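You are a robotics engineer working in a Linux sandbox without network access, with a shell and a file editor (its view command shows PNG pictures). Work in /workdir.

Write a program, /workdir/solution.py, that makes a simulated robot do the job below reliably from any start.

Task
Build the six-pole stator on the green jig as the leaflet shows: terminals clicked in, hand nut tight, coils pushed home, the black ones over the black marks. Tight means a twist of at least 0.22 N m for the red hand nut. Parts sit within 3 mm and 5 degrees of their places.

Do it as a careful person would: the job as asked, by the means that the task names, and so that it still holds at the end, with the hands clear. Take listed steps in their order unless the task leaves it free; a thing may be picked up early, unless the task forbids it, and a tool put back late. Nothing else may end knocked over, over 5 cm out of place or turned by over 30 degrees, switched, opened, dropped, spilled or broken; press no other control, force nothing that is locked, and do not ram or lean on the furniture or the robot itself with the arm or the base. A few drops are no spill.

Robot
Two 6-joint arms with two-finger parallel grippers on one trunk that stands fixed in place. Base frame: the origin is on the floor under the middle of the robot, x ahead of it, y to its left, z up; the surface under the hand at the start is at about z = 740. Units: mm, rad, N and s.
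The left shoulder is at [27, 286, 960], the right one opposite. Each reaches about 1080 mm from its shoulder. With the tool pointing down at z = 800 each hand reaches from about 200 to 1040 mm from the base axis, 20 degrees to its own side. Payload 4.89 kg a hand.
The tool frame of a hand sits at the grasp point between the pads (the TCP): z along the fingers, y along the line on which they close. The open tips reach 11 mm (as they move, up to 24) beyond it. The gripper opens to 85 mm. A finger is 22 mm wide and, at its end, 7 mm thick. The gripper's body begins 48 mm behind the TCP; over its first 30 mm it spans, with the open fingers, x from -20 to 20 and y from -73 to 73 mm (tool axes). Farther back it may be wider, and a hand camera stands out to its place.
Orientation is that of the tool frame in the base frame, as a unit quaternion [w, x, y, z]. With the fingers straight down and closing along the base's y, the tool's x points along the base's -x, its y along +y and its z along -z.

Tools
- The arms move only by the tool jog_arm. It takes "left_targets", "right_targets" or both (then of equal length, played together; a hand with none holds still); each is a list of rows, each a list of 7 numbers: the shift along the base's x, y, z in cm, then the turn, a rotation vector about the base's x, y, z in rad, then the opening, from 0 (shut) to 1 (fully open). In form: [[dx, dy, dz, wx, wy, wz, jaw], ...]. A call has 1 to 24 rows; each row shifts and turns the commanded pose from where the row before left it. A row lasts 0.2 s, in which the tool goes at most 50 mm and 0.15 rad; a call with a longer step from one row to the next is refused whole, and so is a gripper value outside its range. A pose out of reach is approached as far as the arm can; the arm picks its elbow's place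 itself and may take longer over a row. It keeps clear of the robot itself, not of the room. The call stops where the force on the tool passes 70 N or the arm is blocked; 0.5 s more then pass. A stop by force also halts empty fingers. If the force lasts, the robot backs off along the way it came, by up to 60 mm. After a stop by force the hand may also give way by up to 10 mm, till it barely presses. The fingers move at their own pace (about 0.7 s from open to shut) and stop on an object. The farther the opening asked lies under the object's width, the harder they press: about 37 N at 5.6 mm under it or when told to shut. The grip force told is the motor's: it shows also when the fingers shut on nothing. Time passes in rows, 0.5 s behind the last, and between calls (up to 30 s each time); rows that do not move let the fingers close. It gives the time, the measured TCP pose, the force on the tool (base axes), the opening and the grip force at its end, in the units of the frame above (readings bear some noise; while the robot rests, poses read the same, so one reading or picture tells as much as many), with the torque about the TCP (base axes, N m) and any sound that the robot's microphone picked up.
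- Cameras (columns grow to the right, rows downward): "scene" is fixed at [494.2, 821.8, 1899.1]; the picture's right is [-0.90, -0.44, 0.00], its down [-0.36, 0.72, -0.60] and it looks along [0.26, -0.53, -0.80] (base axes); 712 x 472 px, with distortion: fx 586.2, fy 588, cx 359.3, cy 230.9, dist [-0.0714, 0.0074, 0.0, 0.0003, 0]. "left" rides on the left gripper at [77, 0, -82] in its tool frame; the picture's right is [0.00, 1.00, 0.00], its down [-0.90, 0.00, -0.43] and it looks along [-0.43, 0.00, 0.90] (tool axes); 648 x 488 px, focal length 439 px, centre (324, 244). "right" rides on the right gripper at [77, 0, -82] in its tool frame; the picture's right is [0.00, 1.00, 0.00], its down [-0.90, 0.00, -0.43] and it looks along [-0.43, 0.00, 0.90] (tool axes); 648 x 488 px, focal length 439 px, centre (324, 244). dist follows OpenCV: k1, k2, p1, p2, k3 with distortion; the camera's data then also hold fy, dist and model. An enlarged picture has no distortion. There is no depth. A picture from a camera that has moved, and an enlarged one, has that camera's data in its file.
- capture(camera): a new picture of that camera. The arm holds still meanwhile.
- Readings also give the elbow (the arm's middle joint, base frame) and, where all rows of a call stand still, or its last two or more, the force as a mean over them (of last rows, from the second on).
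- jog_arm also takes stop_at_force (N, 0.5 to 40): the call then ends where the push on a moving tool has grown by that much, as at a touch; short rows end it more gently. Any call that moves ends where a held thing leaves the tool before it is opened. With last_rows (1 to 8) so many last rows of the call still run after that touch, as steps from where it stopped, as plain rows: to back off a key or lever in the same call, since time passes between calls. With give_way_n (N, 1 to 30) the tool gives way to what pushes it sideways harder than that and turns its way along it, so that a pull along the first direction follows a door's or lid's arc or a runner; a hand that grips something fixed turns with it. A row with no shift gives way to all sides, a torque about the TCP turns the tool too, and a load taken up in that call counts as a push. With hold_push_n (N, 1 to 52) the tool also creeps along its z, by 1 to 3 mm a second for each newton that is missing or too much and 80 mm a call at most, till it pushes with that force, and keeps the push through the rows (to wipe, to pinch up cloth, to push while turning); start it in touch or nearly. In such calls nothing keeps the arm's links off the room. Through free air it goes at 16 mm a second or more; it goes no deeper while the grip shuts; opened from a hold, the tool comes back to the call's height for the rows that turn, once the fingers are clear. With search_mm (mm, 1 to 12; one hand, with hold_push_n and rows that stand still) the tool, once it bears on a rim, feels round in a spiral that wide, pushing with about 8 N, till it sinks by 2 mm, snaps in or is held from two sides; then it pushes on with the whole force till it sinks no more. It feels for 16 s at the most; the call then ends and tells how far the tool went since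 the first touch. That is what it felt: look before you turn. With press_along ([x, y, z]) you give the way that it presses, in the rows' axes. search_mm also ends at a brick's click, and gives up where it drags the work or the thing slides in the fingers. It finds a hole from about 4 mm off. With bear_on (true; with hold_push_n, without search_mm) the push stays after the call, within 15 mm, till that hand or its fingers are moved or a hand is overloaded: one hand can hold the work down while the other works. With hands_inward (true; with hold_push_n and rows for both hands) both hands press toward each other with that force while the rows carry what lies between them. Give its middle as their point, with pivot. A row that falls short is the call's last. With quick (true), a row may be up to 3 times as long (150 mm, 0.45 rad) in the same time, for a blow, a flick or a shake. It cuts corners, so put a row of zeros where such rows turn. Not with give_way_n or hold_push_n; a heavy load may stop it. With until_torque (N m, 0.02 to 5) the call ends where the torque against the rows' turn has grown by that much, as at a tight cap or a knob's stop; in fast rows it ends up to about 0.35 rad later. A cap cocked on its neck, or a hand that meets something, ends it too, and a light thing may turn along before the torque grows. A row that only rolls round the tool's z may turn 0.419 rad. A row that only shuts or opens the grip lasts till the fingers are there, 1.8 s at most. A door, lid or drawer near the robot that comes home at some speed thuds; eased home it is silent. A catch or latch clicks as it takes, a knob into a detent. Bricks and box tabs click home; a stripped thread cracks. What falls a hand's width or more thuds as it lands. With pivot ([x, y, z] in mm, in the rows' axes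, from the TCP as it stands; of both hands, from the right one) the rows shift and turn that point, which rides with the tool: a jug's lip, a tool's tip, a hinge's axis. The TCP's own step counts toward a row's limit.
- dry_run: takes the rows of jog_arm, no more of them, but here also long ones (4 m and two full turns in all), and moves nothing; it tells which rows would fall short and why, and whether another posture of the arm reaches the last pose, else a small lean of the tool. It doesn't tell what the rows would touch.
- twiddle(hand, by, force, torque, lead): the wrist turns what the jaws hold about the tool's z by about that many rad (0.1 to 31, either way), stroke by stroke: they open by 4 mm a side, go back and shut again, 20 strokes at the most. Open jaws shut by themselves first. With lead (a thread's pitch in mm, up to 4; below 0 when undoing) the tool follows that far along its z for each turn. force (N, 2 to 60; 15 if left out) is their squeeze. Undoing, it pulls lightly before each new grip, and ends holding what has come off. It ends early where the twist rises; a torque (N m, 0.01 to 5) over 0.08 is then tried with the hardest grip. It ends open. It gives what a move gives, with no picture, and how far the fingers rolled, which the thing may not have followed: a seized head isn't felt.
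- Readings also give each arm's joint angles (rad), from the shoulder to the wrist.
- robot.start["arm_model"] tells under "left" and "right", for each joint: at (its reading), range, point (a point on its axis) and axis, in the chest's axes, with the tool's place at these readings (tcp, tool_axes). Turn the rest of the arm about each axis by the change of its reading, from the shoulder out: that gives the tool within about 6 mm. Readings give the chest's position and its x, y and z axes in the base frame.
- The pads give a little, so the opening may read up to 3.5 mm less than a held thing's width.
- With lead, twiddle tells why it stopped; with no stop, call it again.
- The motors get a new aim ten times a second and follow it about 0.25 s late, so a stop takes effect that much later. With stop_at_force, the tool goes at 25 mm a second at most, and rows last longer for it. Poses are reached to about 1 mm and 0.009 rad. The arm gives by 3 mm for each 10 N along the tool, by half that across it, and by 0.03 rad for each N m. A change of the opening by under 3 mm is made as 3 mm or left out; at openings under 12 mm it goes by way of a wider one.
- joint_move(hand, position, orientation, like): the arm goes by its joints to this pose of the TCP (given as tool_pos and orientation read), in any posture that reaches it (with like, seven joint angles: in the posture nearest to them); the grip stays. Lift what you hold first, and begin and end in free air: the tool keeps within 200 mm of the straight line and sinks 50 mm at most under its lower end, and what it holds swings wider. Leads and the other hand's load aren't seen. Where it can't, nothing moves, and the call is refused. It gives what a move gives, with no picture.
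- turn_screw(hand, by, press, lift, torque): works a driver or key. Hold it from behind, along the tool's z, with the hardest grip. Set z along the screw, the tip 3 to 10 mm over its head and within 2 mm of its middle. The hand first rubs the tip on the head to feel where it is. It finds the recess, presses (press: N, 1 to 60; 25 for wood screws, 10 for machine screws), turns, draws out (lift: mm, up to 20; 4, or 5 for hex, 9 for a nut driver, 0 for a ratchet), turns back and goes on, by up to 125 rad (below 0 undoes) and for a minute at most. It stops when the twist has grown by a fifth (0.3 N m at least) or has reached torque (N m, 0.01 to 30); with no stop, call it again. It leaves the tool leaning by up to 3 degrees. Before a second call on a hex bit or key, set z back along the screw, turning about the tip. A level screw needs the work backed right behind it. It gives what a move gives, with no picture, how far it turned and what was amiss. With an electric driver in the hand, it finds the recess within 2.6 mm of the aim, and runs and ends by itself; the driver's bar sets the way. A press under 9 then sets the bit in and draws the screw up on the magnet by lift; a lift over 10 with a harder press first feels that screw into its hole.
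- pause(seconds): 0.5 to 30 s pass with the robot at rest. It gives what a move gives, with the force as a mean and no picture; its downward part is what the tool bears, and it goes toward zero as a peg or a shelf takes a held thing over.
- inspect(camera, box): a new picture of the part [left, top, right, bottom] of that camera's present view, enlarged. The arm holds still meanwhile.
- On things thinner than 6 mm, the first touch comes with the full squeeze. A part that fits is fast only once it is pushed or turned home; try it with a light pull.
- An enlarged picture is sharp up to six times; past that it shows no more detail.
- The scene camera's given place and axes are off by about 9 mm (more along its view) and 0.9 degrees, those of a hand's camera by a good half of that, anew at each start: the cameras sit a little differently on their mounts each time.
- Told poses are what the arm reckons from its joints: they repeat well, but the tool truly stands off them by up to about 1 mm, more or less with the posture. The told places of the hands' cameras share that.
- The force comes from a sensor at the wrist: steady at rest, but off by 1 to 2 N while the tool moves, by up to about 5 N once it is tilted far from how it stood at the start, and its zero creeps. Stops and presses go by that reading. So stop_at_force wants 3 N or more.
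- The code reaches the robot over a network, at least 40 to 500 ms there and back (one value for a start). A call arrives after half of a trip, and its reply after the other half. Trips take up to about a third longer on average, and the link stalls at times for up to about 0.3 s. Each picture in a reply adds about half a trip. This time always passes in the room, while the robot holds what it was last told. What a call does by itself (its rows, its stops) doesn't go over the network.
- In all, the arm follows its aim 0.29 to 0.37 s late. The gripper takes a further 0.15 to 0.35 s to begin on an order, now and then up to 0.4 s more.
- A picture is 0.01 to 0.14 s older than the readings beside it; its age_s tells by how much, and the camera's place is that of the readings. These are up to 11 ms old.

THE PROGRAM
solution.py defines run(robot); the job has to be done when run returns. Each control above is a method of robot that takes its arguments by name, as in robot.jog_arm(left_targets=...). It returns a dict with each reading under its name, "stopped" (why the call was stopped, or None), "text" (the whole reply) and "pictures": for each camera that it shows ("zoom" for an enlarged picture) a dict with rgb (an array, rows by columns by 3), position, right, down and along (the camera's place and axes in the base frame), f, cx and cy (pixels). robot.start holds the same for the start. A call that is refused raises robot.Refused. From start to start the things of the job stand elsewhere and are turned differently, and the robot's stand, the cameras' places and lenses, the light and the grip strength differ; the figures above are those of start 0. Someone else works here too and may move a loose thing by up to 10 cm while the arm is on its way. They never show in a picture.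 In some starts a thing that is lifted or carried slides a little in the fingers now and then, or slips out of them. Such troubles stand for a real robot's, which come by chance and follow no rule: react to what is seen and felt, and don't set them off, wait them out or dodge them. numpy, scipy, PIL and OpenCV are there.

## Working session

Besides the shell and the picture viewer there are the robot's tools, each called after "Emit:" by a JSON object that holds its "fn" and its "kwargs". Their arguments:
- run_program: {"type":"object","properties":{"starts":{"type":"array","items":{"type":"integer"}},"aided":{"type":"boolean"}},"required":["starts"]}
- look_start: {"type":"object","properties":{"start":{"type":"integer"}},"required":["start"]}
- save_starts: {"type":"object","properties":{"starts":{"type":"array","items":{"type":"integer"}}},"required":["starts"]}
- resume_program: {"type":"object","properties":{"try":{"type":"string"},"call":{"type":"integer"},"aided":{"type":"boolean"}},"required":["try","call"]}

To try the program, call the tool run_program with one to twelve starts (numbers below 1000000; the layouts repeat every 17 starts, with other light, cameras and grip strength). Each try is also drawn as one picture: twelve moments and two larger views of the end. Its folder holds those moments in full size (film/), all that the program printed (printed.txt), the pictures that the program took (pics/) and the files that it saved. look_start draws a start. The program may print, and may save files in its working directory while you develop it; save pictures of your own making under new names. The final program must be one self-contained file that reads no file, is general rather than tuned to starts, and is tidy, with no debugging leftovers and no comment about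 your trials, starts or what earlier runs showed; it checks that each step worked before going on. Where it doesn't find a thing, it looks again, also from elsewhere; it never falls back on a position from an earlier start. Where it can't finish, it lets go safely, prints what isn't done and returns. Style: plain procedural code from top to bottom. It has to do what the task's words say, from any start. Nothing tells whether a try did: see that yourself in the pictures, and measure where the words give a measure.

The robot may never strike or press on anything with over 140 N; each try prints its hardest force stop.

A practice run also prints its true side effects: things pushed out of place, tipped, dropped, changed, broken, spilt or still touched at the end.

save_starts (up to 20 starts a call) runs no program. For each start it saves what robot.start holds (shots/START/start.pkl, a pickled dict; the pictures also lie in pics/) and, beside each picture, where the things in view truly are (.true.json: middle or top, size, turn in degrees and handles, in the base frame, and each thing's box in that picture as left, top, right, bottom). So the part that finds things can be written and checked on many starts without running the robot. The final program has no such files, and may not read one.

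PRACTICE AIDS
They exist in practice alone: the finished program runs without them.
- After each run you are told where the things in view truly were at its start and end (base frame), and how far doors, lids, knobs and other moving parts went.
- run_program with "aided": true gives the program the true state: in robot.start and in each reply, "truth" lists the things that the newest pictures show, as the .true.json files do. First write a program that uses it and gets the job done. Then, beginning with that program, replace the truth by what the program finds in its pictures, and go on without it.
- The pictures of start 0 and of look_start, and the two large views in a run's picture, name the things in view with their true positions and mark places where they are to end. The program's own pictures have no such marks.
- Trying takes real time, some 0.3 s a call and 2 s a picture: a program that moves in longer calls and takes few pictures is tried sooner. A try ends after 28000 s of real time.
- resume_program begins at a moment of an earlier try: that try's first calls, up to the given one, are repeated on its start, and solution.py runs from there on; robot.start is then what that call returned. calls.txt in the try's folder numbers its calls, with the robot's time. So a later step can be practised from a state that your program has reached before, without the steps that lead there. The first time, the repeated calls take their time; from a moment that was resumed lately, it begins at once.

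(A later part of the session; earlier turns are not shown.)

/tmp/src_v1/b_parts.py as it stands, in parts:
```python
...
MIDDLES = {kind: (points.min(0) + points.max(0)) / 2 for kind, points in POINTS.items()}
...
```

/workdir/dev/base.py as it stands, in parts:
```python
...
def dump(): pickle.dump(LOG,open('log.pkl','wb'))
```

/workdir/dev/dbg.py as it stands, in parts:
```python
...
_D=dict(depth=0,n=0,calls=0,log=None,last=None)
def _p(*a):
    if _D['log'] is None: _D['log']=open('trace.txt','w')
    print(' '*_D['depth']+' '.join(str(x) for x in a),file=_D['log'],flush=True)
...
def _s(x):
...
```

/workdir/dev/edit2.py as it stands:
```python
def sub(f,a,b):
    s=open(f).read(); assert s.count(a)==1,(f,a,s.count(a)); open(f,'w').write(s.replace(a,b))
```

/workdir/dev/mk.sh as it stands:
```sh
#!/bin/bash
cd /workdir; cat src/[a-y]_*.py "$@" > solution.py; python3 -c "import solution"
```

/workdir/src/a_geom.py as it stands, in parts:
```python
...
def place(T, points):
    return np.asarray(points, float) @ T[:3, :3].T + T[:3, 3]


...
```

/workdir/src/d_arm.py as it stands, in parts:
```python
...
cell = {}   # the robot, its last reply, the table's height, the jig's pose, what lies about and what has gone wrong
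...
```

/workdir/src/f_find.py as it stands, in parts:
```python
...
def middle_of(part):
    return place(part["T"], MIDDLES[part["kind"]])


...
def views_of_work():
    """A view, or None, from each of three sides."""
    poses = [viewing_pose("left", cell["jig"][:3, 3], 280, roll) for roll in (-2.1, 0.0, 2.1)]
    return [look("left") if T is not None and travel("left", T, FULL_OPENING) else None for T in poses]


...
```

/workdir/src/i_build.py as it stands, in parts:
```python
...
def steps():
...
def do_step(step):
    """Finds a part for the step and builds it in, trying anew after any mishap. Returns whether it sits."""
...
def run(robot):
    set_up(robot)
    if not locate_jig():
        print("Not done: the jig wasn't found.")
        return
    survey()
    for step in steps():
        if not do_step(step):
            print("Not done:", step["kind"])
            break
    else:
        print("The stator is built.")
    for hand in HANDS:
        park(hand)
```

```bash
cd /workdir && cat dev/dbg.py dev/drop.py dev/collect.py dev/lg.py dev/t_stray.py dev/t_nudge.py dev/sum.py dev/tr.sh dev/res.sh dev/edit2.py; cat /tmp/go.sh
```

```text
# ---- development logging (not part of the final program) ----
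import pickle as _pk, time as _tm, sys as _sys, os as _os
from PIL import Image as _Im
np.set_printoptions(precision=2,suppress=True,linewidth=200)
_D=dict(depth=0,n=0,calls=0,log=None,last=None)
def _p(*a):
    if _D['log'] is None: _D['log']=open('trace.txt','w')
    print(' '*_D['depth']+' '.join(str(x) for x in a),file=_D['log'],flush=True)
def _ps(T):
    J=cell['jig'] if cell.get('jig') is not None else np.eye(4)
    return f"{T[:3,3].round(2)} r{(turn_of(T[:3,:3])/DEG).round(1)}"
def _s(x):
    if isinstance(x,np.ndarray) and x.shape==(4,4): return _ps(x)
    if isinstance(x,np.ndarray) and x.size>6: return 'arr'
    if isinstance(x,dict) and 'grip' in x:
        T=x['T']@x['grip']['G']; G=x['grip']['G']
        return f"<{x.get('hand')} w{x['grip']['width']} o{x.get('opening')} c{x.get('cost',0):.1f} tilt{math.degrees(math.acos(min(1,-T[2,2]))):.0f} tool{T[:3,3].round()} G{G[:3,3].round(1)}>"
    if isinstance(x,dict) and 'seat' in x: return f"<step {x['kind']} {x['seat'][:3,3].round()}>"
    if isinstance(x,dict) and 'kind' in x: return f"<{x['kind']} {middle_of(x).round(1)} up{x['T'][2,:3].round(2)} s{x.get('share',0):.2f} rise{x.get('rise',0):.2f}>"
    if isinstance(x,dict) and 'rgb' in x: return f"view{x.get('id')}"
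    if isinstance(x,(tuple,list)): return '('+', '.join(_s(y) for y in x[:4])+')'
    if isinstance(x,dict): return '{}'
    if isinstance(x,float): return f'{x:.2f}'
    return str(x)
def _trace(name,args=True):
    f=globals().get(name)
    if f is None: return
    def g(*a,**k):
        _p(f"> {name}",*([_s(x) for x in a] if args else []),f"t={cell['reply'].get('time_s')} call={_D['calls']}"); _D['depth']+=1; t=_tm.process_time()
        try: r=f(*a,**k)
        finally: _D['depth']-=1
        _p(f"< {name}",_s(r),f"cpu{_tm.process_time()-t:.0f}"); return r
    globals()[name]=g
for _n in _os.environ.get('TR','locate_jig survey examine pick_up true_grip set_down hand_over line_up slide_in seated_gap tighten press_home finish search do_step stray_on_work nudge check_all').split(): _trace(_n)
for _n in 'best_move best_handover best_shift best_nudge'.split(): _trace(_n,False)
_look=look
def look(*a,**k):
    v=_look(*a,**k); v['id']=_D['n']; _D['n']+=1; v['call']=_D['calls']; return v
_fit=fit
def fit(views,shape,start,spread,*a,**k):
    T,share=_fit(views,shape,start,spread,*a,**k)
    who=_sys._getframe(1).f_code.co_qualname.split('.')[0]
    if who in('triangulated','pick_up','held_pose','hand_over','seat_in','seated_gap','keyed') or who.startswith('see_'):
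        name=[n for n,s in SHAPES.items() if s is shape]; name=name[0] if name else 'jig' if shape is JIG else 'shape'
        if who!='keyed' and not(who=='triangulated' and len(views)==1):
            _p(f"fit[{who}] {name} v{views[-1].get('id')} share {share:.2f} moved {(T-start)[:3,3].round(2)} {(turn_of(T[:3,:3]@start[:3,:3].T)/DEG).round(1)}")
        cover=k.get('cover',a[1] if len(a)>1 else ())
        for v in views:
            best=v.setdefault('marks',{})
            if share>best.get(name,(-1,))[0]:
                best[name]=(share,project(v,place(T,visible_edges(v,shape,T,cover)[0]))[0])
                im=np.ascontiguousarray(v['rgb']).copy()
                for i,(sh,px) in enumerate(best.values()):
                    for u,w in px: cv2.circle(im,(int(u*16),int(w*16)),10,[(255,0,255),(0,255,255),(0,255,0)][i%3],-1,cv2.LINE_AA,4)
                cv2.putText(im,f"v{v.get('id')} {who} "+' '.join(f'{n} {b[0]:.2f}' for n,b in best.items()),(4,16),0,.55,(255,255,0),2)
                _os.makedirs('ov',exist_ok=True); _Im.fromarray(im).save(f"ov/{v.get('id'):03d}.jpg",quality=85)
    return T,share
_run=run
def run(robot):
    for name in('jog_arm','twiddle','capture','inspect','pause','joint_move'):
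        def w(f=getattr(robot,name),name=name,**k):
            r=f(**k); _D['calls']+=1
            if name in('capture','inspect'): return r
            h='left' if 'left_targets' in k or k.get('hand')=='left' else 'right'
            extra=[l for l in r['text'].split('\n') if not l.startswith(('time_s','left_','right_','chest','left joints','right joints'))]
            opts={a:b for a,b in k.items() if 'targets' not in a}
            if opts or extra or r['stopped'] or (name=='jog_arm' and len(k[h+'_targets'])==1):
                _p(f"#{_D['calls']} {name} {h} {opts} pos{r[h+'_tool_pos']} F{r[h+'_contact_force']} M{r[h+'_wrist_torque']} open {r[h+'_opening']} g{r[h+'_gripper_force']} stop={r['stopped']}",' | '.join(extra))
            return r
        setattr(robot,name,w)
    _do=globals()['do_step']
    def do_step(step):
        _os.makedirs('st',exist_ok=True)
        strip=lambda L:[{k:v for k,v in p.items() if k!='seen'} for p in L]
        _pk.dump(dict(arms=arms,table=cell['table'],jig=cell['jig'],parts=strip(cell['parts']),built=strip(cell['built']),fix=_D.get('fix'),calls=_D['calls']),open(f"st/{len(cell['built']):02d}.pkl",'wb'))
        if not cell['built']:
            for p in cell['parts']: _p('known',_s(p))
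        return _do(step)
    globals()['do_step']=do_step
    _add=globals()['add_fixture']
    def add_fixture(shape,T):
        n=[k for k in('JIG','LEAFLET','RACK','PEDESTAL') if globals()[k] is shape][0]; _D.setdefault('fix',[]).append((n,T)); _p('fixture',n,_ps(T)); _add(shape,T)
    globals()['add_fixture']=add_fixture
    if 'RESUME' in globals():
        st=_pk.loads(RESUME)
        def _set_up(robot):
            cell.update(robot=robot,reply=robot.start,parts=[dict(p,seen=None) for p in st['parts']],fixtures=[],built=st['built'],table=st['table'],jig=st['jig'],snaps=0,lead=None,failed=[])
            arms.update(st['arms']); _D['calls']=st['calls']
            for n,T in st['fix']: add_fixture(globals()[n],T)
            if 'pictures' not in robot.start or 'left' not in robot.start['pictures']: robot.start['pictures']={h:robot.capture(camera=h)['pictures'][h] for h in HANDS}
            cell['reply']=robot.pause(seconds=0.5)
        _steps=steps
        globals().update(set_up=_set_up,locate_jig=lambda:True,survey=lambda:None,steps=lambda:_steps()[len(st['built']):globals().get('UNTIL',99)])
    _run(robot)
_stray=stray_on_work
def stray_on_work(kind,hand,swing):
    tv=globals()['two_views']
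    def two(h,p,r):
        V=tv(h,p,r); globals()['two_views']=tv
        strip=lambda L:[{k:v for k,v in p.items() if k!='seen'} for p in L]
        _os.makedirs('stray',exist_ok=True)
        _pk.dump(dict(kind=kind,views=[{k:v[k] for k in('rgb','f','centre','hand','tool','T','id')} for v in V],jig=cell['jig'],table=cell['table'],built=strip(cell['built']),parts=strip(cell['parts']),fix=_D.get('fix'),arms=arms),open(f"stray/{V[0]['id']:03d}.pkl",'wb'))
        return V
    globals()['two_views']=two
    try: return _stray(kind,hand,swing)
    finally: globals()['two_views']=tv

# dev only: lets go of parts over the jig once, to practise recovery
import random as _rd
_slide=slide_in; _dropped=set()
def slide_in(step,hold):
    n=len(cell['built']); _rd.seed(int(cell['jig'][0,3]*1000)+n)
    if n not in _dropped and _rd.random()<DROP_P:
        _dropped.add(n); hand=hold['hand']; T=lifted(hold['T']@hold['grip']['G'],TRAVEL_HEIGHT)
        T=shifted(T,_rd.uniform(0,55)*heading(_rd.uniform(0,6.3)))
        if travel(hand,T) and holding(hold):
            _p('! dropping',step['kind'],(place(T,(0,0,20))-cell['jig'][:3,3]).round())
            h=arms[hand]['hold']; release(hand,hold['grip']['width']+8); arms[hand]['hold']=h; set_opening(hand,0)
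            return False
        return False
    return _slide(step,hold)
DROP_P=0.35

# dev only: drops parts over the jig and saves views before and after
import random as _rd, re as _re
class _Dropped(Exception): pass
def _views():
    V=[]
    for roll in (-2.1,0.0,2.1):
        T=viewing_pose("left",cell['jig'][:3,3],280,roll)
        if T is not None and travel("left",T,FULL_OPENING): V.append(look("left"))
    return [{k:v[k] for k in('rgb','f','centre','hand','tool','T','id')} for v in V]
_slide=slide_in; _do_step=do_step; _C=dict(drop=False)
def slide_in(step,hold):
    if not _C['drop']: return _slide(step,hold)
    hand=hold['hand']; T=lifted(hold['T']@hold['grip']['G'],TRAVEL_HEIGHT)
    T=shifted(T,_rd.uniform(0,45)*heading(_rd.uniform(0,6.3)))
    if travel(hand,T) and holding(hold):
        _p('! dropping',step['kind'],(place(T,(0,0,20))-cell['jig'][:3,3]).round())
        release(hand,hold['grip']['width']+8)
    arms[hand]['hold']=None
    raise _Dropped()
def do_step(step):
    if 'N' not in _C:
        _rd.seed(int(cell['jig'][0,3]*1000)); m=_re.search(r'start(\d+)',_os.getcwd()); print(_os.getcwd())
        plan_=[(0,1),(1,2),(2,1),(3,4),(3,4),(6,4),(7,5),(7,5),(10,4),(12,6),(12,6),(14,4)]
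        _C['N'],_C['left']=plan_[int(m[1])%12] if m else _rd.choice(plan_)
    if len(cell['built'])<_C['N']: return _do_step(step)
    strip=lambda L:[{k:v for k,v in p.items() if k!='seen'} for p in L]
    _C['drop']=True; before=_views(); _os.makedirs('stray',exist_ok=True)
    for n,s in enumerate(steps()[_C['N']:_C['N']+_C['left']]):
        try: _do_step(s)
        except _Dropped: pass
        cell['lead']=None
        after=_views(); tr=cell['robot'].capture(camera='scene').get('truth')
        _pk.dump(dict(kind=s['kind'],before=before,views=after,truth=tr,jig=cell['jig'],table=cell['table'],built=strip(cell['built']),parts=strip(cell['parts']),fix=_D.get('fix'),arms=arms),open(f"stray/d{n}.pkl",'wb'))
        before=after
        cell['parts']=[p for p in cell['parts'] if math.dist(middle_of(p)[:2],cell['jig'][:2,3])>85]
    return False
import sys,pickle,glob,time
sys.path.insert(0,'/workdir')
for f in sorted(glob.glob('/workdir/src/[a-y]_*.py')): exec(open(f).read())
from PIL import Image
def loadlog(s):
    d=pickle.load(open(f'/workdir/runs/00{7 if s<9 else 8}_start{s}/log.pkl','rb'))
    for v in d['survey']:
        v['T']=v['tool']@CAMERA_MOUNT@d['mount'][v['hand']]; v['fingers']=finger_slabs(v['tool'],85)
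    d['things']={t['name']:t for t in d['truth']}
    return d
def overlay(view,items,k=1,cover=()):
    im=cv2.resize(np.ascontiguousarray(view['rgb']),None,fx=k,fy=k,interpolation=cv2.INTER_CUBIC)
    for shape,T in items:
        P,_=visible_edges(view,shape,T,cover)
        for u,v in (project(view,place(T,P))[0]+0.5)*k-0.5: cv2.circle(im,(int(u*16),int(v*16)),12,(255,0,255),-1,cv2.LINE_AA,4)
    return im
def grid(ims,out,cols=2,scale=1):
    if scale!=1: ims=[cv2.resize(i,None,fx=scale,fy=scale,interpolation=cv2.INTER_AREA) for i in ims]
    h=max(i.shape[0] for i in ims);w=max(i.shape[1] for i in ims)
    W=np.zeros((h*((len(ims)+cols-1)//cols),w*cols,3),np.uint8)
    for n,i in enumerate(ims): W[n//cols*h:n//cols*h+i.shape[0],n%cols*w:n%cols*w+i.shape[1]]=i
    Image.fromarray(W).save(out)
def loadstate(f):
    st=pickle.load(open(f,'rb'))
    cell.update(parts=[dict(p,seen=None) for p in st['parts']],fixtures=[],built=st['built'],table=st['table'],jig=st['jig'],snaps=0,lead=None,failed=[],record=[])
    arms.update(st['arms'])
    for a in arms.values(): a.setdefault('hold',None)
    for n,T in st['fix']: add_fixture(globals()[n],T)
    for v in st.get('views',[]): v['fingers']=finger_slabs(v['tool'],85)
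    return st
exec(open('/workdir/dev/lg.py').read())
np.set_printoptions(precision=1,suppress=True,linewidth=170)
out={}
for a in sys.argv[2:]:
    s,n=a.split(':')
    st=loadstate(f'/workdir/runs/014_start{s}/stray/d{n}.pkl'); kind=st['kind']; V=st['views']; t=time.time(); J=cell['jig'][:3,3]
    _sa=stray_at; log=[]
    def stray_at(*k):
        r=_sa(*k); log.append(r); return r
    res=strays_in(list(zip(V,st['before'])),kind); stray_at=_sa
    print(a,kind,f'{time.time()-t:.0f}s',' | '.join(f"{w:.2f} {place(T,MIDDLES[kind])-J} up{np.round(T[2,:3],2).tolist()}" for T,w in sorted(log,key=lambda r:-r[1]) if w>0.2),flush=True)
    if res: pickle.dump(res[0],open(f'/tmp/pose_{s}_{n}.pkl','wb'))
exec(open('/workdir/dev/lg.py').read())
np.set_printoptions(precision=1,suppress=True,linewidth=170)
rng=np.random.default_rng(1)
for n,kind,up in((8,'terminal',X),(4,'rivet',RESTS['rivet'][1][0]),(15,'copper coil',X),(11,'nut',Z)):
    loadstate(f'runs/011_start2/st/{n:02d}.pkl'); step=steps()[n]
    for k in range(5):
        while 1:
            r=rng.uniform(30,55); a=rng.uniform(0,6.3)
            T=resting(kind,up,rng.uniform(0,6.3),place(cell['jig'],r*heading(a)+JIG_BASE*Z))
            if clearance(surroundings()[0],place(T,POINTS[kind])+0.5*Z,1)>0: break
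        part=dict(kind=kind,T=T,rise=0,share=1); t=time.time(); use,how=plan(part,step)
        ex=''
        if use=='nudge': ex=f"tilt {math.degrees(math.acos(-how[1][2,2])):.0f} way {(how[2]-how[1])[:3,3]} at {middle_of(part)-cell['jig'][:3,3]}"
        print(kind,f'r{r:.0f} a{math.degrees(a)%60:.0f}',use,ex,f'{time.time()-t:.0f}s',flush=True)
import sys,re,glob
for d in sys.argv[1:]:
    L=open(d+'/trace.txt').read().split('\n'); print('==',d, open(d+'/printed.txt').read().strip()[-200:].replace('\n',' / '))
    step=None;n=-1
    for i,l in enumerate(L):
        s=l.strip()
        if s.startswith('> do_step'): n+=1; step=f"{n}:"+s.split('<step ')[1].split(' [')[0]
        why=None
        if re.match(r'< (pick_up|hand_over|slide_in|finish|tighten|do_step) False',s) or re.match(r'< (examine|true_grip|seated_gap|search|press_home) None',s) or s.startswith('> search') or s.startswith('> nudge') or s.startswith('< stray_on') or s.startswith('< best_nudge') or s.startswith('!'): why=s[:110]
        m=re.match(r'< seated_gap \((\S+), (\S+)\)',s)
        if m and (abs(float(m[1]))>(2 if 'rivet' in step else 1.1) or float(m[2])>0.05): why=s
        if s.startswith('#') and 'stop=' in s:
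            st=s.split('stop=')[1]
            if (not st.startswith('None') and 'changed by as much' not in st and 'torque asked' not in st) or ('heard' in st and 'heard: snap' not in st) or (st.startswith('None') and len(st)>8 and 'heard: snap' not in st and 'fingers rolled' not in st):
                why=s.split(' {')[0]+' '+re.search(r'pos\[.*?\]',s)[0]+' '+re.search(r'open \S+',s)[0]+' '+re.sub(r'stopped in (row \d+) \((\w+) hand\)',r'\1 \2',st.split('; the commanded')[0])[:90]
        if why: print(f' L{i+1} [{step}]',why)
#!/bin/bash
# tr.sh RUN from to
sed -n "$2,$3p" /workdir/runs/$1/trace.txt | awk '/fit\[triangulated\]|fit\[seated_gap\]|fit\[held_pose\]/{k=$1; for(i=1;i<=NF;i++) if($i=="share"){s=$(i+1); v=$(i-1)}; if(k==pk&&v==pv){printf " %s",s} else {if(pk!="")print ""; printf "   %s %s %s",k,v,s}; pk=k;pv=v;next} {if(pk!="")print ""; pk=""; print}' | grep -v -E "^ *> (best_|true_grip|line_up|slide_in|seated_gap|finish|free_hands)|< free_hands|< best_(move|handover) None" | sed -e 's/jog_arm //; s/stop_at_force/sf/; s/ M\[[^]]*\]//; s/stop=None//; s/; the commanded pose.*heard/ heard/; s/; the commanded pose.*//' | cut -c1-${4:-190}
#!/bin/bash
# res.sh RUN STEP [UNTIL]: solution.py that resumes before that step; prints the call number
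cd /workdir; python3 - "$@" <<'P'
import sys,pickle,base64
b=open(f'runs/{sys.argv[1]}/st/{int(sys.argv[2]):02d}.pkl','rb').read()
open('/tmp/res.py','w').write(f"\nimport base64\nRESUME=base64.b64decode('{base64.b64encode(b).decode()}')\nUNTIL={sys.argv[3] if len(sys.argv)>3 else 99}\n")
print('call',pickle.loads(b)['calls'])
P
dev/mk.sh dev/dbg.py /tmp/res.py
def sub(f,a,b):
    s=open(f).read(); assert s.count(a)==1,(f,a,s.count(a)); open(f,'w').write(s.replace(a,b))
cd /workdir; L=$(ls runs/014_start*/stray/d*.pkl | sed -E 's/.*start([0-9]+).stray.d([0-9]).pkl/\1:\2/'); A=$(echo $L | cut -d' ' -f1-18); B=$(echo $L | cut -d' ' -f19-)
export OMP_NUM_THREADS=1; (python3 dev/t_stray.py /tmp/a.png $A > /tmp/o1.txt 2>&1 &) ; python3 dev/t_stray.py /tmp/b.png $B > /tmp/o2.txt 2>&1; while pgrep -f t_stray.py >/dev/null; do sleep 2; done; cat /tmp/o1.txt /tmp/o2.txt 
```

```bash
cd /workdir && python3 - <<'E'
exec(open('/workdir/dev/edit2.py').read())
sub('src/i_build.py','''    for step in steps():
        if not do_step(step):''','''    for step in steps():
        cell["record"] = views_of_work()
        if not do_step(step):''')
s=open('dev/dbg.py').read()
s=s[:s.index('_stray=stray_on_work')]
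s+='''_strays_in=strays_in
def strays_in(pairs,kind):
    keep=lambda v:{k:v[k] for k in('rgb','f','centre','hand','tool','T','id')}
    _os.makedirs('stray',exist_ok=True)
    _pk.dump(dict(kind=kind,views=[keep(v) for v,_ in pairs],before=[keep(v) for _,v in pairs],jig=cell['jig'],table=cell['table'],built=cell['built'],parts=cell['parts'],fix=_D.get('fix'),arms=arms),open(f"stray/{pairs[0][0]['id']:03d}.pkl",'wb'))
    r=_strays_in(pairs,kind); _p('strays',pairs[0][0]['id'],[(place(T,MIDDLES[kind])-cell['jig'][:3,3]).round() for T in r]); return r
_plan=plan
def plan(part,step):
    r=_plan(part,step)
    if math.dist(middle_of(part)[:2],cell['jig'][:2,3])<120 or r[0] not in('build','shift'):
        _os.makedirs('pl',exist_ok=True); _p('! plan',_s(part),'rel',(middle_of(part)-cell['jig'][:3,3]).round(),r[0],f"pl/{_D['calls']:04d}.pkl")
        _pk.dump(dict(part=part,jig=cell['jig'],table=cell['table'],built=cell['built'],parts=[p for p in cell['parts'] if p is not part],fix=_D.get('fix'),arms=arms,failed=cell['failed']),open(f"pl/{_D['calls']:04d}.pkl",'wb'))
    return r
'''
s=s.replace("snaps=0,lead=None,failed=[])","snaps=0,lead=None,failed=[],record=[])").replace("parts=[dict(p,seen=None) for p in st['parts']]","parts=st['parts']")
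open('dev/dbg.py','w').write(s)
E
dev/mk.sh dev/dbg.py; du -sh runs; df -h /workdir | tail -1; cat /tmp/o1.txt /tmp/o2.txt | cut -c1-110
```

```text
1.7G	runs
/dev/vda        252G  3.2G   78G   4% /
0:0 pack 24s 0.44 [-172.9    9.1  -22.3] up[-0.02, -0.12, 0.99]
1:0 pack 57s 0.57 [-44.6 -75.6 -23.4] up[0.2, 0.13, 0.97] | 0.32 [-59.8 -74.9 -27.8] up[0.25, 0.1, 0.96]
1:1 pack 50s 0.86 [ 33.1 129.8 -37.5] up[-0.0, -0.0, 1.0]
11:0 copper coil 42s 0.77 [ 36.7 -50.8 -13.7] up[-0.04, -0.01, 1.0] | 0.74 [ 36.7 -50.8 -13.5] up[-0.05, -0.01
11:1 copper coil 45s 0.77 [ 42.4  61.2 -14. ] up[-0.01, -0.0, 1.0] | 0.77 [ 42.4  61.2 -14. ] up[-0.01, -0.0, 
11:2 copper coil 28s 0.56 [-132.6  -32.2  -26. ] up[0.13, 0.99, -0.02]
11:3 copper coil 45s 0.71 [-48.9   2.5 -13.7] up[0.1, 0.09, 0.99] | 0.55 [-48.9   1.7 -13.9] up[-0.05, -0.04, 
2:0 pack 73s 0.86 [-5.2  7.2 19.7] up[-0.0, -0.2, 0.98] | 0.85 [-5.2  7.2 19.7] up[-0.0, -0.2, 0.98]
3:0 rivet 20s 0.89 [  1.7 -90.3 -36.1] up[0.66, -0.74, 0.12] | 0.60 [  4.5 -91.7 -36.6] up[0.94, -0.27, 0.21]
3:1 rivet 22s 0.84 [ 24.3  59.9 -24.8] up[0.4, 0.91, 0.13] | 0.79 [ 24.4  59.9 -24.9] up[0.4, 0.91, 0.14] | 0.
3:2 rivet 14s 0.87 [ -10.6 -156.7  -35.9] up[0.0, -0.99, 0.14] | 0.39 [134.3  97.   39.4] up[0.73, -0.11, -0.6
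3:3 plate 46s 0.86 [-1.7  7.7 20.8] up[-0.05, -0.14, 0.99] | 0.86 [-1.7  7.7 20.8] up[-0.05, -0.14, 0.99] | 0.
5:0 plate 47s 0.86 [-0.   0.2 16.6] up[0.01, 0.0, 1.0] | 0.86 [-0.   0.2 16.6] up[0.01, 0.0, 1.0]
5:1 terminal 16s 0.47 [ -1.7 -38.6 -21.3] up[-0.79, 0.53, 0.31]
6:2 terminal 13s 0.68 [-30.1 -53.3 -23.4] up[-0.84, 0.53, 0.03] | 0.56 [-30.1 -53.7 -23.1] up[-0.4, -0.91, -0.
6:3 collar 11s 
6:4 nut 28s 0.54 [  46.6 -117.   -26.5] up[-0.06, -0.02, -1.0] | 0.43 [  47.8 -116.4  -24.7] up[-0.02, -0.03, 
7:0 terminal 14s 0.76 [ 24.2 -32.7 -23.3] up[0.3, -0.95, 0.07] | 0.52 [ 26.7 -28.6 -23.5] up[0.99, 0.17, 0.03]
7:1 terminal 14s 0.76 [ 26.1  28.7 -22.7] up[0.9, 0.39, 0.21]
7:2 terminal 13s 0.76 [-42.9 -19.5 -22.4] up[-0.92, 0.39, 0.08]
7:3 collar 10s 0.87 [ 28.8 150.4 -30.6] up[-0.0, -0.01, 1.0] | 0.86 [ 28.8 150.4 -30.6] up[0.0, -0.01, 1.0] | 
7:4 nut 29s 0.75 [-23.2  66.9 -16.8] up[-0.01, 0.01, -1.0] | 0.74 [-23.2  66.9 -16.8] up[-0.01, -0.04, -1.0] |
8:0 collar 11s 0.83 [114.2  20.4 -30.4] up[-0.01, 0.01, 1.0] | 0.83 [114.3  20.3 -30.3] up[-0.0, 0.01, 1.0] | 
8:1 nut 27s 0.87 [ 45.6  -2.3 -14.1] up[-0.59, -0.25, 0.77]
8:2 black coil 42s 0.83 [-46.7 -56.2 -18.1] up[-1.0, 0.02, 0.01] | 0.79 [-46.6 -56.1 -17.9] up[1.0, 0.03, -0.0
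8:3 black coil 43s 0.92 [ 24.4  45.2 -14.2] up[0.01, -0.01, 1.0] | 0.78 [ 24.8  45.2 -14. ] up[0.01, -0.06, 1.
9:0 black coil 37s 0.50 [  -4.  -162.3  -19.4] up[-0.99, -0.12, -0.01]
9:1 black coil 42s 0.92 [ 0.  44.6 28.3] up[-0.0, -0.0, 1.0]
9:2 copper coil 49s 0.79 [ 31.4 -41.7 -12.4] up[-0.03, -1.0, 0.0]
9:3 copper coil 58s 0.88 [38.7 20.1 28.3] up[0.0, -0.0, 1.0] | 0.78 [38.6 20.  28.2] up[-0.01, -0.01, 1.0] | 0
9:4 copper coil 44s 0.75 [-56.2  48.1 -15.5] up[0.0, 1.0, 0.0] | 0.55 [-52.3  47.6 -14.6] up[0.12, 0.99, 0.04]
```

Emit:
{"fn": "run_program", "kwargs": {"starts": [7,8,9,10,11,12,13,14,15,16], "aided": true}}

```text
start 7: the program ran to its end; ended at 1684 s after 634 calls; force stops 0; side effects: none; picture: runs/015_start7/film.png
truly, at the start (base frame, mm): lamination pack middle [790.0, 385.0, 756.0], turned -78.0 degrees; lamination pack middle [820.0, 530.0, 756.0], turned -110.0 degrees; lamination pack middle [940.0, 445.0, 756.0], turned -82.0 degrees; copper rivet middle [871.0, 336.0, 752.0], turned -57.0 degrees; copper rivet middle [710.0, 184.0, 752.0], turned -105.0 degrees; copper rivet middle [940.0, 45.0, 757.0], turned 33.0 degrees; copper coil middle [967.0, -263.0, 754.0], turned 29.0 degrees; copper coil middle [694.0, 297.0, 754.0], turned 25.0 degrees; black coil middle [972.0, 193.0, 754.0], turned -164.0 degrees; copper coil middle [861.0, 23.0, 754.0], turned -167.0 degrees; copper coil middle [699.0, 60.0, 754.0], turned 89.0 degrees; black coil middle [898.0, -78.0, 754.0], turned -122.0 degrees; terminal plate middle [855.0, -160.0, 757.0], turned -75.0 degrees; clamp collar middle [660.0, -84.0, 750.0], turned 117.0 degrees; brass terminal middle [818.0, 42.0, 744.0], turned -131.0 degrees; brass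 terminal middle [910.0, 333.0, 744.0], turned -26.0 degrees
truly, at the end (base frame, mm): lamination pack middle [820.0, 200.0, 787.0], turned -90.0 degrees; lamination pack middle [820.0, 200.0, 782.0], turned -90.0 degrees; lamination pack middle [820.0, 200.0, 791.0], turned -90.0 degrees; copper rivet middle [841.0, 200.0, 786.0], turned -47.0 degrees; copper rivet middle [809.0, 218.0, 786.0], turned -148.0 degrees; copper rivet middle [809.0, 182.0, 786.0], turned 87.0 degrees; copper coil middle [787.0, 181.0, 786.0], turned 30.0 degrees; copper coil middle [853.0, 219.0, 786.0], turned 30.0 degrees; black coil middle [821.0, 238.0, 786.0], turned 90.0 degrees; copper coil middle [787.0, 219.0, 786.0], turned 150.0 degrees; copper coil middle [853.0, 181.0, 786.0], turned 150.0 degrees; black coil middle [820.0, 161.0, 786.0], turned -88.0 degrees; terminal plate middle [820.0, 200.0, 797.0], turned -90.0 degrees; clamp collar middle [819.0, 200.0, 810.0], turned 150.0 degrees; brass terminal middle [830.0, 181.0, 804.0], turned 145.0 degrees; brass terminal middle [798.0, 200.0, 804.0], turned -105.0 degrees
The stator is built.

start 8: the program ran to its end; ended at 1922 s after 698 calls; force stops 0; side effects: none; picture: runs/015_start8/film.png
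truly, at the start (base frame, mm): lamination pack middle [740.0, 285.0, 756.0], turned -78.0 degrees; lamination pack middle [770.0, 430.0, 756.0], turned -110.0 degrees; lamination pack middle [890.0, 345.0, 756.0], turned -82.0 degrees; copper rivet middle [756.0, -120.0, 752.0], turned 108.0 degrees; copper rivet middle [860.0, 184.0, 752.0], turned -53.0 degrees; copper rivet middle [965.0, 457.0, 752.0], turned -69.0 degrees; copper coil middle [950.0, -261.0, 754.0], turned -46.0 degrees; copper coil middle [901.0, 91.0, 754.0], turned 143.0 degrees; black coil middle [941.0, 9.0, 754.0], turned 10.0 degrees; copper coil middle [846.0, -139.0, 754.0], turned -159.0 degrees; copper coil middle [606.0, -117.0, 754.0], turned -54.0 degrees; black coil middle [643.0, -257.0, 754.0], turned 5.0 degrees; terminal plate middle [806.0, -262.0, 757.0], turned -74.0 degrees; clamp collar middle [894.0, -200.0, 750.0], turned 59.0 degrees; brass terminal middle [862.0, 242.0, 744.0], turned -67.0 degrees; brass terminal middle [963.0, -115.0, 744.0], turned 122.0 degrees
truly, at the end (base frame, mm): lamination pack middle [770.0, 100.0, 791.0], turned -90.0 degrees; lamination pack middle [771.0, 100.0, 782.0], turned -90.0 degrees; lamination pack middle [770.0, 100.0, 787.0], turned -90.0 degrees; copper rivet middle [760.0, 82.0, 786.0], turned 157.0 degrees; copper rivet middle [791.0, 100.0, 786.0], turned -69.0 degrees; copper rivet middle [759.0, 118.0, 786.0], turned -110.0 degrees; copper coil middle [737.0, 81.0, 786.0], turned 30.0 degrees; copper coil middle [804.0, 119.0, 786.0], turned -151.0 degrees; black coil middle [770.0, 61.0, 786.0], turned 90.0 degrees; copper coil middle [737.0, 119.0, 786.0], turned 150.0 degrees; copper coil middle [803.0,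 80.0, 786.0], turned -30.0 degrees; black coil middle [770.0, 139.0, 786.0], turned -88.0 degrees; terminal plate middle [770.0, 100.0, 797.0], turned -90.0 degrees; clamp collar middle [770.0, 99.0, 810.0], turned 78.0 degrees; brass terminal middle [780.0, 81.0, 804.0], turned 143.0 degrees; brass terminal middle [780.0, 119.0, 804.0], turned -164.0 degrees
The stator is built.

start 9: the program ran to its end; ended at 1562 s after 588 calls; force stops 0; side effects: none; picture: runs/015_start9/film.png
truly, at the start (base frame, mm): lamination pack middle [590.0, 335.0, 756.0], turned -78.0 degrees; lamination pack middle [620.0, 480.0, 756.0], turned -110.0 degrees; lamination pack middle [740.0, 395.0, 756.0], turned -82.0 degrees; copper rivet middle [510.0, 201.0, 752.0], turned -119.0 degrees; copper rivet middle [608.0, -80.0, 752.0], turned -144.0 degrees; copper rivet middle [813.0, 14.0, 752.0], turned -175.0 degrees; copper coil middle [507.0, -88.0, 754.0], turned 113.0 degrees; copper coil middle [738.0, -166.0, 754.0], turned -93.0 degrees; black coil middle [799.0, -47.0, 754.0], turned 8.0 degrees; copper coil middle [708.0, 292.0, 754.0], turned -70.0 degrees; copper coil middle [717.0, -326.0, 754.0], turned -105.0 degrees; black coil middle [616.0, 18.0, 754.0], turned 33.0 degrees; terminal plate middle [655.0, -210.0, 757.0], turned -75.0 degrees; clamp collar middle [454.0, -159.0, 750.0], turned 56.0 degrees; brass terminal middle [631.0, -39.0, 744.0], turned 83.0 degrees; brass terminal middle [475.0, 125.0, 744.0], turned -170.0 degrees
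truly, at the end (base frame, mm): lamination pack middle [621.0, 150.0, 791.0], turned -90.0 degrees; lamination pack middle [621.0, 150.0, 782.0], turned -90.0 degrees; lamination pack middle [620.0, 150.0, 787.0], turned -90.0 degrees; copper rivet middle [610.0, 168.0, 786.0], turned -140.0 degrees; copper rivet middle [610.0, 131.0, 786.0], turned -66.0 degrees; copper rivet middle [641.0, 150.0, 786.0], turned 169.0 degrees; copper coil middle [587.0, 169.0, 786.0], turned 150.0 degrees; copper coil middle [587.0, 131.0, 786.0], turned -150.0 degrees; black coil middle [620.0, 188.0, 786.0], turned -90.0 degrees; copper coil middle [654.0, 131.0, 786.0], turned -30.0 degrees; copper coil middle [654.0, 169.0, 786.0], turned -150.0 degrees; black coil middle [621.0, 111.0, 786.0], turned -90.0 degrees; terminal plate middle [620.0, 150.0, 797.0], turned -90.0 degrees; clamp collar middle [620.0, 149.0, 810.0], turned 91.0 degrees; brass terminal middle [631.0, 131.0, 804.0], turned 147.0 degrees; brass terminal middle [631.0, 168.0, 804.0], turned -150.0 degrees
The stator is built.

start 10: the program ran to its end; ended at 1819 s after 672 calls; force stops 0; side effects: none; picture: runs/015_start10/film.png
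truly, at the start (base frame, mm): lamination pack middle [790.0, 335.0, 756.0], turned -78.0 degrees; lamination pack middle [820.0, 480.0, 756.0], turned -110.0 degrees; lamination pack middle [940.0, 395.0, 756.0], turned -82.0 degrees; copper rivet middle [709.0, 279.0, 752.0], turned -64.0 degrees; copper rivet middle [899.0, 167.0, 752.0], turned -108.0 degrees; copper rivet middle [860.0, -107.0, 752.0], turned -22.0 degrees; copper coil middle [859.0, 10.0, 754.0], turned -3.0 degrees; copper coil middle [637.0, 168.0, 754.0], turned -111.0 degrees; black coil middle [942.0, -248.0, 754.0], turned -14.0 degrees; copper coil middle [676.0, 51.0, 754.0], turned 43.0 degrees; copper coil middle [699.0, 128.0, 754.0], turned -70.0 degrees; black coil middle [923.0, 77.0, 754.0], turned -26.0 degrees; terminal plate middle [855.0, -210.0, 757.0], turned -75.0 degrees; clamp collar middle [674.0, -92.0, 750.0], turned -105.0 degrees; brass terminal middle [905.0, 252.0, 744.0], turned -161.0 degrees; brass terminal middle [987.0, 55.0, 744.0], turned 83.0 degrees
truly, at the end (base frame, mm): lamination pack middle [820.0, 150.0, 791.0], turned -90.0 degrees; lamination pack middle [820.0, 150.0, 782.0], turned -90.0 degrees; lamination pack middle [820.0, 150.0, 787.0], turned -90.0 degrees; copper rivet middle [809.0, 168.0, 786.0], turned -96.0 degrees; copper rivet middle [809.0, 131.0, 786.0], turned -74.0 degrees; copper coil middle [853.0, 130.0, 786.0], turned -30.0 degrees; copper coil middle [787.0, 131.0, 786.0], turned -150.0 degrees; black coil middle [820.0, 111.0, 786.0], turned 90.0 degrees; copper coil middle [853.0, 169.0, 786.0], turned 30.0 degrees; copper coil middle [786.0, 169.0, 786.0], turned -29.0 degrees; black coil middle [820.0, 189.0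, 786.0], turned -89.0 degrees; terminal plate middle [820.0, 150.0, 797.0], turned -90.0 degrees; clamp collar middle [820.0, 150.0, 810.0], turned -89.0 degrees; brass terminal middle [798.0, 150.0, 804.0], turned 144.0 degrees; brass terminal middle [830.0, 131.0, 804.0], turned 105.0 degrees; brass terminal middle [830.0, 168.0, 804.0], turned -150.0 degrees
The stator is built.

start 11: the program ran to its end; ended at 1644 s after 632 calls; force stops 0; side effects: none; picture: runs/015_start11/film.png
truly, at the start (base frame, mm): lamination pack middle [690.0, 385.0, 756.0], turned -78.0 degrees; lamination pack middle [720.0, 530.0, 756.0], turned -110.0 degrees; lamination pack middle [840.0, 445.0, 756.0], turned -82.0 degrees; copper rivet middle [604.0, 390.0, 752.0], turned -93.0 degrees; copper rivet middle [915.0, 122.0, 752.0], turned -93.0 degrees; copper rivet middle [917.0, 81.0, 752.0], turned 152.0 degrees; copper coil middle [757.0, 71.0, 754.0], turned -173.0 degrees; copper coil middle [886.0, -86.0, 754.0], turned -47.0 degrees; black coil middle [654.0, 20.0, 754.0], turned -101.0 degrees; copper coil middle [589.0, 200.0, 754.0], turned -120.0 degrees; copper coil middle [803.0, 350.0, 754.0], turned -47.0 degrees; black coil middle [639.0, -104.0, 754.0], turned 90.0 degrees; terminal plate middle [755.0, -160.0, 757.0], turned -75.0 degrees; clamp collar middle [767.0, -82.0, 750.0], turned 91.0 degrees; brass terminal middle [721.0, -36.0, 744.0], turned 30.0 degrees; brass terminal middle [818.0, -94.0, 744.0], turned -173.0 degrees
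truly, at the end (base frame, mm): lamination pack middle [720.0, 199.0, 791.0], turned -90.0 degrees; lamination pack middle [720.0, 199.0, 782.0], turned -90.0 degrees; lamination pack middle [720.0, 199.0, 787.0], turned -90.0 degrees; copper rivet middle [709.0, 181.0, 786.0], turned -31.0 degrees; copper rivet middle [741.0, 199.0, 786.0], turned 42.0 degrees; copper coil middle [686.0, 180.0, 786.0], turned -151.0 degrees; copper coil middle [754.0, 219.0, 786.0], turned -153.0 degrees; black coil middle [720.0, 161.0, 786.0], turned -90.0 degrees; copper coil middle [753.0, 180.0, 786.0], turned 149.0 degrees; copper coil middle [687.0, 218.0, 786.0], turned -30.0 degrees; black coil middle [720.0, 239.0, 786.0], turned 86.0 degrees; terminal plate middle [720.0, 200.0, 797.0], turned -91.0 degrees; clamp collar middle [720.0, 200.0, 810.0], turned 122.0 degrees; brass terminal middle [699.0, 200.0, 804.0], turned -179.0 degrees; brass terminal middle [731.0, 181.0, 804.0], turned -103.0 degrees; red hand nut middle [720.0, 200.0, 830.0], turned -23.0 degrees
The stator is built.

start 12: the program ran to its end; ended at 443 s after 200 calls; force stops 0; side effects: none; picture: runs/015_start12/film.png
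truly, at the start (base frame, mm): lamination pack middle [740.0, 285.0, 756.0], turned -78.0 degrees; lamination pack middle [770.0, 430.0, 756.0], turned -110.0 degrees; lamination pack middle [890.0, 345.0, 756.0], turned -82.0 degrees; copper rivet middle [870.0, 201.0, 752.0], turned -28.0 degrees; copper rivet middle [852.0, 25.0, 752.0], turned -140.0 degrees; copper rivet middle [625.0, 73.0, 752.0], turned -40.0 degrees; copper coil middle [890.0, -239.0, 754.0], turned -30.0 degrees; copper coil middle [573.0, -21.0, 754.0], turned -65.0 degrees; black coil middle [774.0, -21.0, 754.0], turned -53.0 degrees; copper coil middle [906.0, -315.0, 754.0], turned 19.0 degrees; copper coil middle [827.0, -168.0, 754.0], turned 97.0 degrees; black coil middle [928.0, -174.0, 754.0], turned -94.0 degrees; terminal plate middle [805.0, -260.0, 757.0], turned -75.0 degrees; clamp collar middle [898.0, 38.0, 750.0], turned 51.0 degrees; brass terminal middle [850.0, -56.0, 749.0], turned -86.0 degrees; brass terminal middle [900.0, 104.0, 744.0], turned -83.0 degrees
truly, at the end (base frame, mm): lamination pack middle [770.0, 100.0, 782.0], turned -90.0 degrees; lamination pack middle [769.0, 429.0, 756.0], turned -109.0 degrees; lamination pack middle [890.0, 345.0, 756.0], turned -82.0 degrees; copper rivet middle [852.0, 25.0, 752.0], turned -140.0 degrees; copper rivet middle [625.0, 73.0, 752.0], turned -40.0 degrees; copper coil middle [890.0, -239.0, 754.0], turned -30.0 degrees; copper coil middle [573.0, -21.0, 754.0], turned -65.0 degrees; black coil middle [774.0, -21.0, 754.0], turned -53.0 degrees; copper coil middle [906.0, -315.0, 754.0], turned 19.0 degrees; copper coil middle [827.0, -168.0, 754.0], turned 97.0 degrees; black coil middle [928.0,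 -174.0, 754.0], turned -94.0 degrees; terminal plate middle [805.0, -260.0, 757.0], turned -75.0 degrees; clamp collar middle [898.0, 38.0, 750.0], turned 51.0 degrees; brass terminal middle [900.0, 104.0, 744.0], turned -83.0 degrees; red hand nut middle [734.0, -358.0, 750.0], turned 101.0 degrees
Not done: pack

start 13: the program ran to its end; ended at 1505 s after 576 calls; force stops 0; side effects: none; picture: runs/015_start13/film.png
truly, at the start (base frame, mm): lamination pack middle [640.0, 235.0, 756.0], turned -78.0 degrees; lamination pack middle [670.0, 380.0, 756.0], turned -110.0 degrees; lamination pack middle [790.0, 295.0, 756.0], turned -82.0 degrees; copper rivet middle [914.0, 289.0, 752.0], turned -110.0 degrees; copper rivet middle [471.0, 13.0, 752.0], turned -85.0 degrees; copper rivet middle [615.0, -137.0, 752.0], turned 136.0 degrees; copper coil middle [764.0, 149.0, 754.0], turned 10.0 degrees; copper coil middle [555.0, 28.0, 754.0], turned 101.0 degrees; black coil middle [691.0, -102.0, 754.0], turned -133.0 degrees; copper coil middle [423.0, -217.0, 754.0], turned 151.0 degrees; copper coil middle [471.0, 120.0, 754.0], turned 157.0 degrees; black coil middle [823.0, -224.0, 754.0], turned -137.0 degrees; terminal plate middle [705.0, -310.0, 757.0], turned -75.0 degrees; clamp collar middle [792.0, 57.0, 750.0], turned 36.0 degrees; brass terminal middle [527.0, 68.0, 744.0], turned -172.0 degrees; brass terminal middle [835.0, -319.0, 744.0], turned 178.0 degrees
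truly, at the end (base frame, mm): lamination pack middle [670.0, 50.0, 791.0], turned -90.0 degrees; lamination pack middle [670.0, 50.0, 782.0], turned -90.0 degrees; lamination pack middle [670.0, 49.0, 787.0], turned -90.0 degrees; copper rivet middle [659.0, 32.0, 786.0], turned -14.0 degrees; copper coil middle [703.0, 68.0, 786.0], turned 30.0 degrees; copper coil middle [636.0, 69.0, 786.0], turned 150.0 degrees; black coil middle [670.0, 89.0, 786.0], turned 90.0 degrees; copper coil middle [636.0, 30.0, 786.0], turned -151.0 degrees; copper coil middle [703.0, 31.0, 786.0], turned 150.0 degrees; black coil middle [670.0, 11.0, 786.0], turned -88.0 degrees; terminal plate middle [669.0, 50.0, 797.0], turned -91.0 degrees; clamp collar middle [670.0, 50.0, 810.0], turned 35.0 degrees; brass terminal middle [648.0, 50.0, 804.0], turned 168.0 degrees; red hand nut middle [670.0, 50.0, 830.0], turned -105.0 degrees; magnet cage middle [670.0, -700.0, 753.0], turned -90.0 degrees
The stator is built.

start 14: the program ran to its end; ended at 1570 s after 619 calls; force stops 0; side effects: none; picture: runs/015_start14/film.png
truly, at the start (base frame, mm): lamination pack middle [640.0, 235.0, 756.0], turned -78.0 degrees; lamination pack middle [670.0, 380.0, 756.0], turned -110.0 degrees; lamination pack middle [790.0, 295.0, 756.0], turned -82.0 degrees; copper rivet middle [810.0, 121.0, 757.0], turned -46.0 degrees; copper rivet middle [757.0, 178.0, 752.0], turned -60.0 degrees; copper rivet middle [849.0, -127.0, 752.0], turned 131.0 degrees; copper coil middle [677.0, -227.0, 754.0], turned -140.0 degrees; copper coil middle [615.0, -86.0, 754.0], turned 108.0 degrees; black coil middle [685.0, -106.0, 754.0], turned -159.0 degrees; copper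 coil middle [545.0, 96.0, 754.0], turned 15.0 degrees; copper coil middle [626.0, -217.0, 754.0], turned 77.0 degrees; black coil middle [595.0, -291.0, 754.0], turned -16.0 degrees; terminal plate middle [705.0, -310.0, 757.0], turned -75.0 degrees; clamp collar middle [574.0, -348.0, 750.0], turned 163.0 degrees; brass terminal middle [604.0, -401.0, 744.0], turned -1.0 degrees; brass terminal middle [635.0, 133.0, 744.0], turned 175.0 degrees
truly, at the end (base frame, mm): lamination pack middle [670.0, 50.0, 787.0], turned -90.0 degrees; lamination pack middle [670.0, 50.0, 782.0], turned -90.0 degrees; lamination pack middle [670.0, 50.0, 791.0], turned -90.0 degrees; copper rivet middle [691.0, 50.0, 786.0], turned -46.0 degrees; copper rivet middle [659.0, 31.0, 786.0], turned -24.0 degrees; copper rivet middle [659.0, 68.0, 786.0], turned 85.0 degrees; copper coil middle [636.0, 30.0, 786.0], turned -148.0 degrees; copper coil middle [703.0, 31.0, 786.0], turned 150.0 degrees; black coil middle [670.0, 88.0, 786.0], turned 90.0 degrees; copper coil middle [637.0, 68.0, 786.0], turned -30.0 degrees; copper coil middle [703.0, 69.0, 786.0], turned -150.0 degrees; black coil middle [670.0, 12.0, 786.0], turned -90.0 degrees; terminal plate middle [670.0, 50.0, 797.0], turned -90.0 degrees; clamp collar middle [670.0, 49.0, 810.0], turned -163.0 degrees; brass terminal middle [680.0, 31.0, 804.0], turned 146.0 degrees; brass terminal middle [648.0, 50.0, 804.0], turned 123.0 degrees
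The stator is built.

start 15: the program ran to its end; ended at 1627 s after 625 calls; force stops 0; side effects: none; picture: runs/015_start15/film.png
truly, at the start (base frame, mm): lamination pack middle [740.0, 335.0, 756.0], turned -78.0 degrees; lamination pack middle [770.0, 480.0, 756.0], turned -110.0 degrees; lamination pack middle [890.0, 395.0, 756.0], turned -82.0 degrees; copper rivet middle [878.0, 182.0, 752.0], turned -126.0 degrees; copper rivet middle [670.0, 163.0, 752.0], turned 136.0 degrees; copper rivet middle [908.0, 141.0, 752.0], turned -95.0 degrees; copper coil middle [744.0, -59.0, 754.0], turned -78.0 degrees; copper coil middle [598.0, -5.0, 754.0], turned -87.0 degrees; black coil middle [687.0, -112.0, 754.0], turned 137.0 degrees; copper coil middle [653.0, 12.0, 754.0], turned 160.0 degrees; copper coil middle [825.0, -284.0, 754.0], turned 96.0 degrees; black coil middle [886.0, -177.0, 754.0], turned 169.0 degrees; terminal plate middle [805.0, -210.0, 757.0], turned -75.0 degrees; clamp collar middle [899.0, 98.0, 750.0], turned -137.0 degrees; brass terminal middle [646.0, 119.0, 744.0], turned -89.0 degrees; brass terminal middle [636.0, 195.0, 744.0], turned -89.0 degrees
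truly, at the end (base frame, mm): lamination pack middle [771.0, 150.0, 791.0], turned -90.0 degrees; lamination pack middle [770.0, 150.0, 782.0], turned -90.0 degrees; lamination pack middle [770.0, 149.0, 787.0], turned -90.0 degrees; copper rivet middle [760.0, 131.0, 786.0], turned -178.0 degrees; copper coil middle [804.0, 169.0, 786.0], turned 30.0 degrees; copper coil middle [804.0, 130.0, 786.0], turned -30.0 degrees; black coil middle [770.0, 188.0, 786.0], turned 90.0 degrees; copper coil middle [737.0, 130.0, 786.0], turned -150.0 degrees; copper coil middle [737.0, 168.0, 786.0], turned 150.0 degrees; black coil middle [771.0, 111.0, 786.0], turned -88.0 degrees; terminal plate middle [770.0, 149.0, 797.0], turned -90.0 degrees; clamp collar middle [769.0, 150.0, 810.0], turned -137.0 degrees; brass terminal middle [781.0, 131.0, 804.0], turned 150.0 degrees; brass terminal middle [748.0, 149.0, 804.0], turned 162.0 degrees; red hand nut middle [770.0, 150.0, 830.0], turned 152.0 degrees; magnet cage middle [770.0, -600.0, 753.0], turned -90.0 degrees
The stator is built.

start 16: the program ran to its end; ended at 1581 s after 579 calls; force stops 0; side effects: none; picture: runs/015_start16/film.png
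truly, at the start (base frame, mm): lamination pack middle [640.0, 235.0, 756.0], turned -78.0 degrees; lamination pack middle [670.0, 380.0, 756.0], turned -110.0 degrees; lamination pack middle [790.0, 295.0, 756.0], turned -82.0 degrees; copper rivet middle [895.0, 358.0, 752.0], turned -24.0 degrees; copper rivet middle [782.0, 449.0, 752.0], turned 179.0 degrees; copper rivet middle [535.0, -41.0, 752.0], turned -70.0 degrees; copper coil middle [550.0, -119.0, 754.0], turned 147.0 degrees; copper coil middle [614.0, -265.0, 754.0], turned -107.0 degrees; black coil middle [550.0, -1.0, 754.0], turned -112.0 degrees; copper coil middle [482.0, -258.0, 754.0], turned -73.0 degrees; copper coil middle [684.0, -158.0, 754.0], turned -177.0 degrees; black coil middle [673.0, -65.0, 754.0], turned 135.0 degrees; terminal plate middle [705.0, -310.0, 757.0], turned -75.0 degrees; clamp collar middle [635.0, -391.0, 750.0], turned 173.0 degrees; brass terminal middle [802.0, -7.0, 744.0], turned -167.0 degrees; brass terminal middle [804.0, 88.0, 749.0], turned -7.0 degrees
truly, at the end (base frame, mm): lamination pack middle [670.0, 50.0, 787.0], turned -90.0 degrees; lamination pack middle [669.0, 50.0, 782.0], turned -90.0 degrees; lamination pack middle [670.0, 50.0, 791.0], turned -90.0 degrees; copper rivet middle [659.0, 31.0, 786.0], turned -29.0 degrees; copper coil middle [636.0, 68.0, 786.0], turned -30.0 degrees; black coil middle [670.0, 88.0, 786.0], turned -90.0 degrees; copper coil middle [637.0, 31.0, 786.0], turned 30.0 degrees; black coil middle [670.0, 11.0, 786.0], turned 91.0 degrees; terminal plate middle [670.0, 50.0, 797.0], turned -89.0 degrees; clamp collar middle [670.0, 49.0, 810.0], turned -140.0 degrees; brass terminal middle [648.0,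 50.0, 804.0], turned 163.0 degrees; magnet cage middle [670.0, -700.0, 753.0], turned -90.0 degrees
The stator is built.
```

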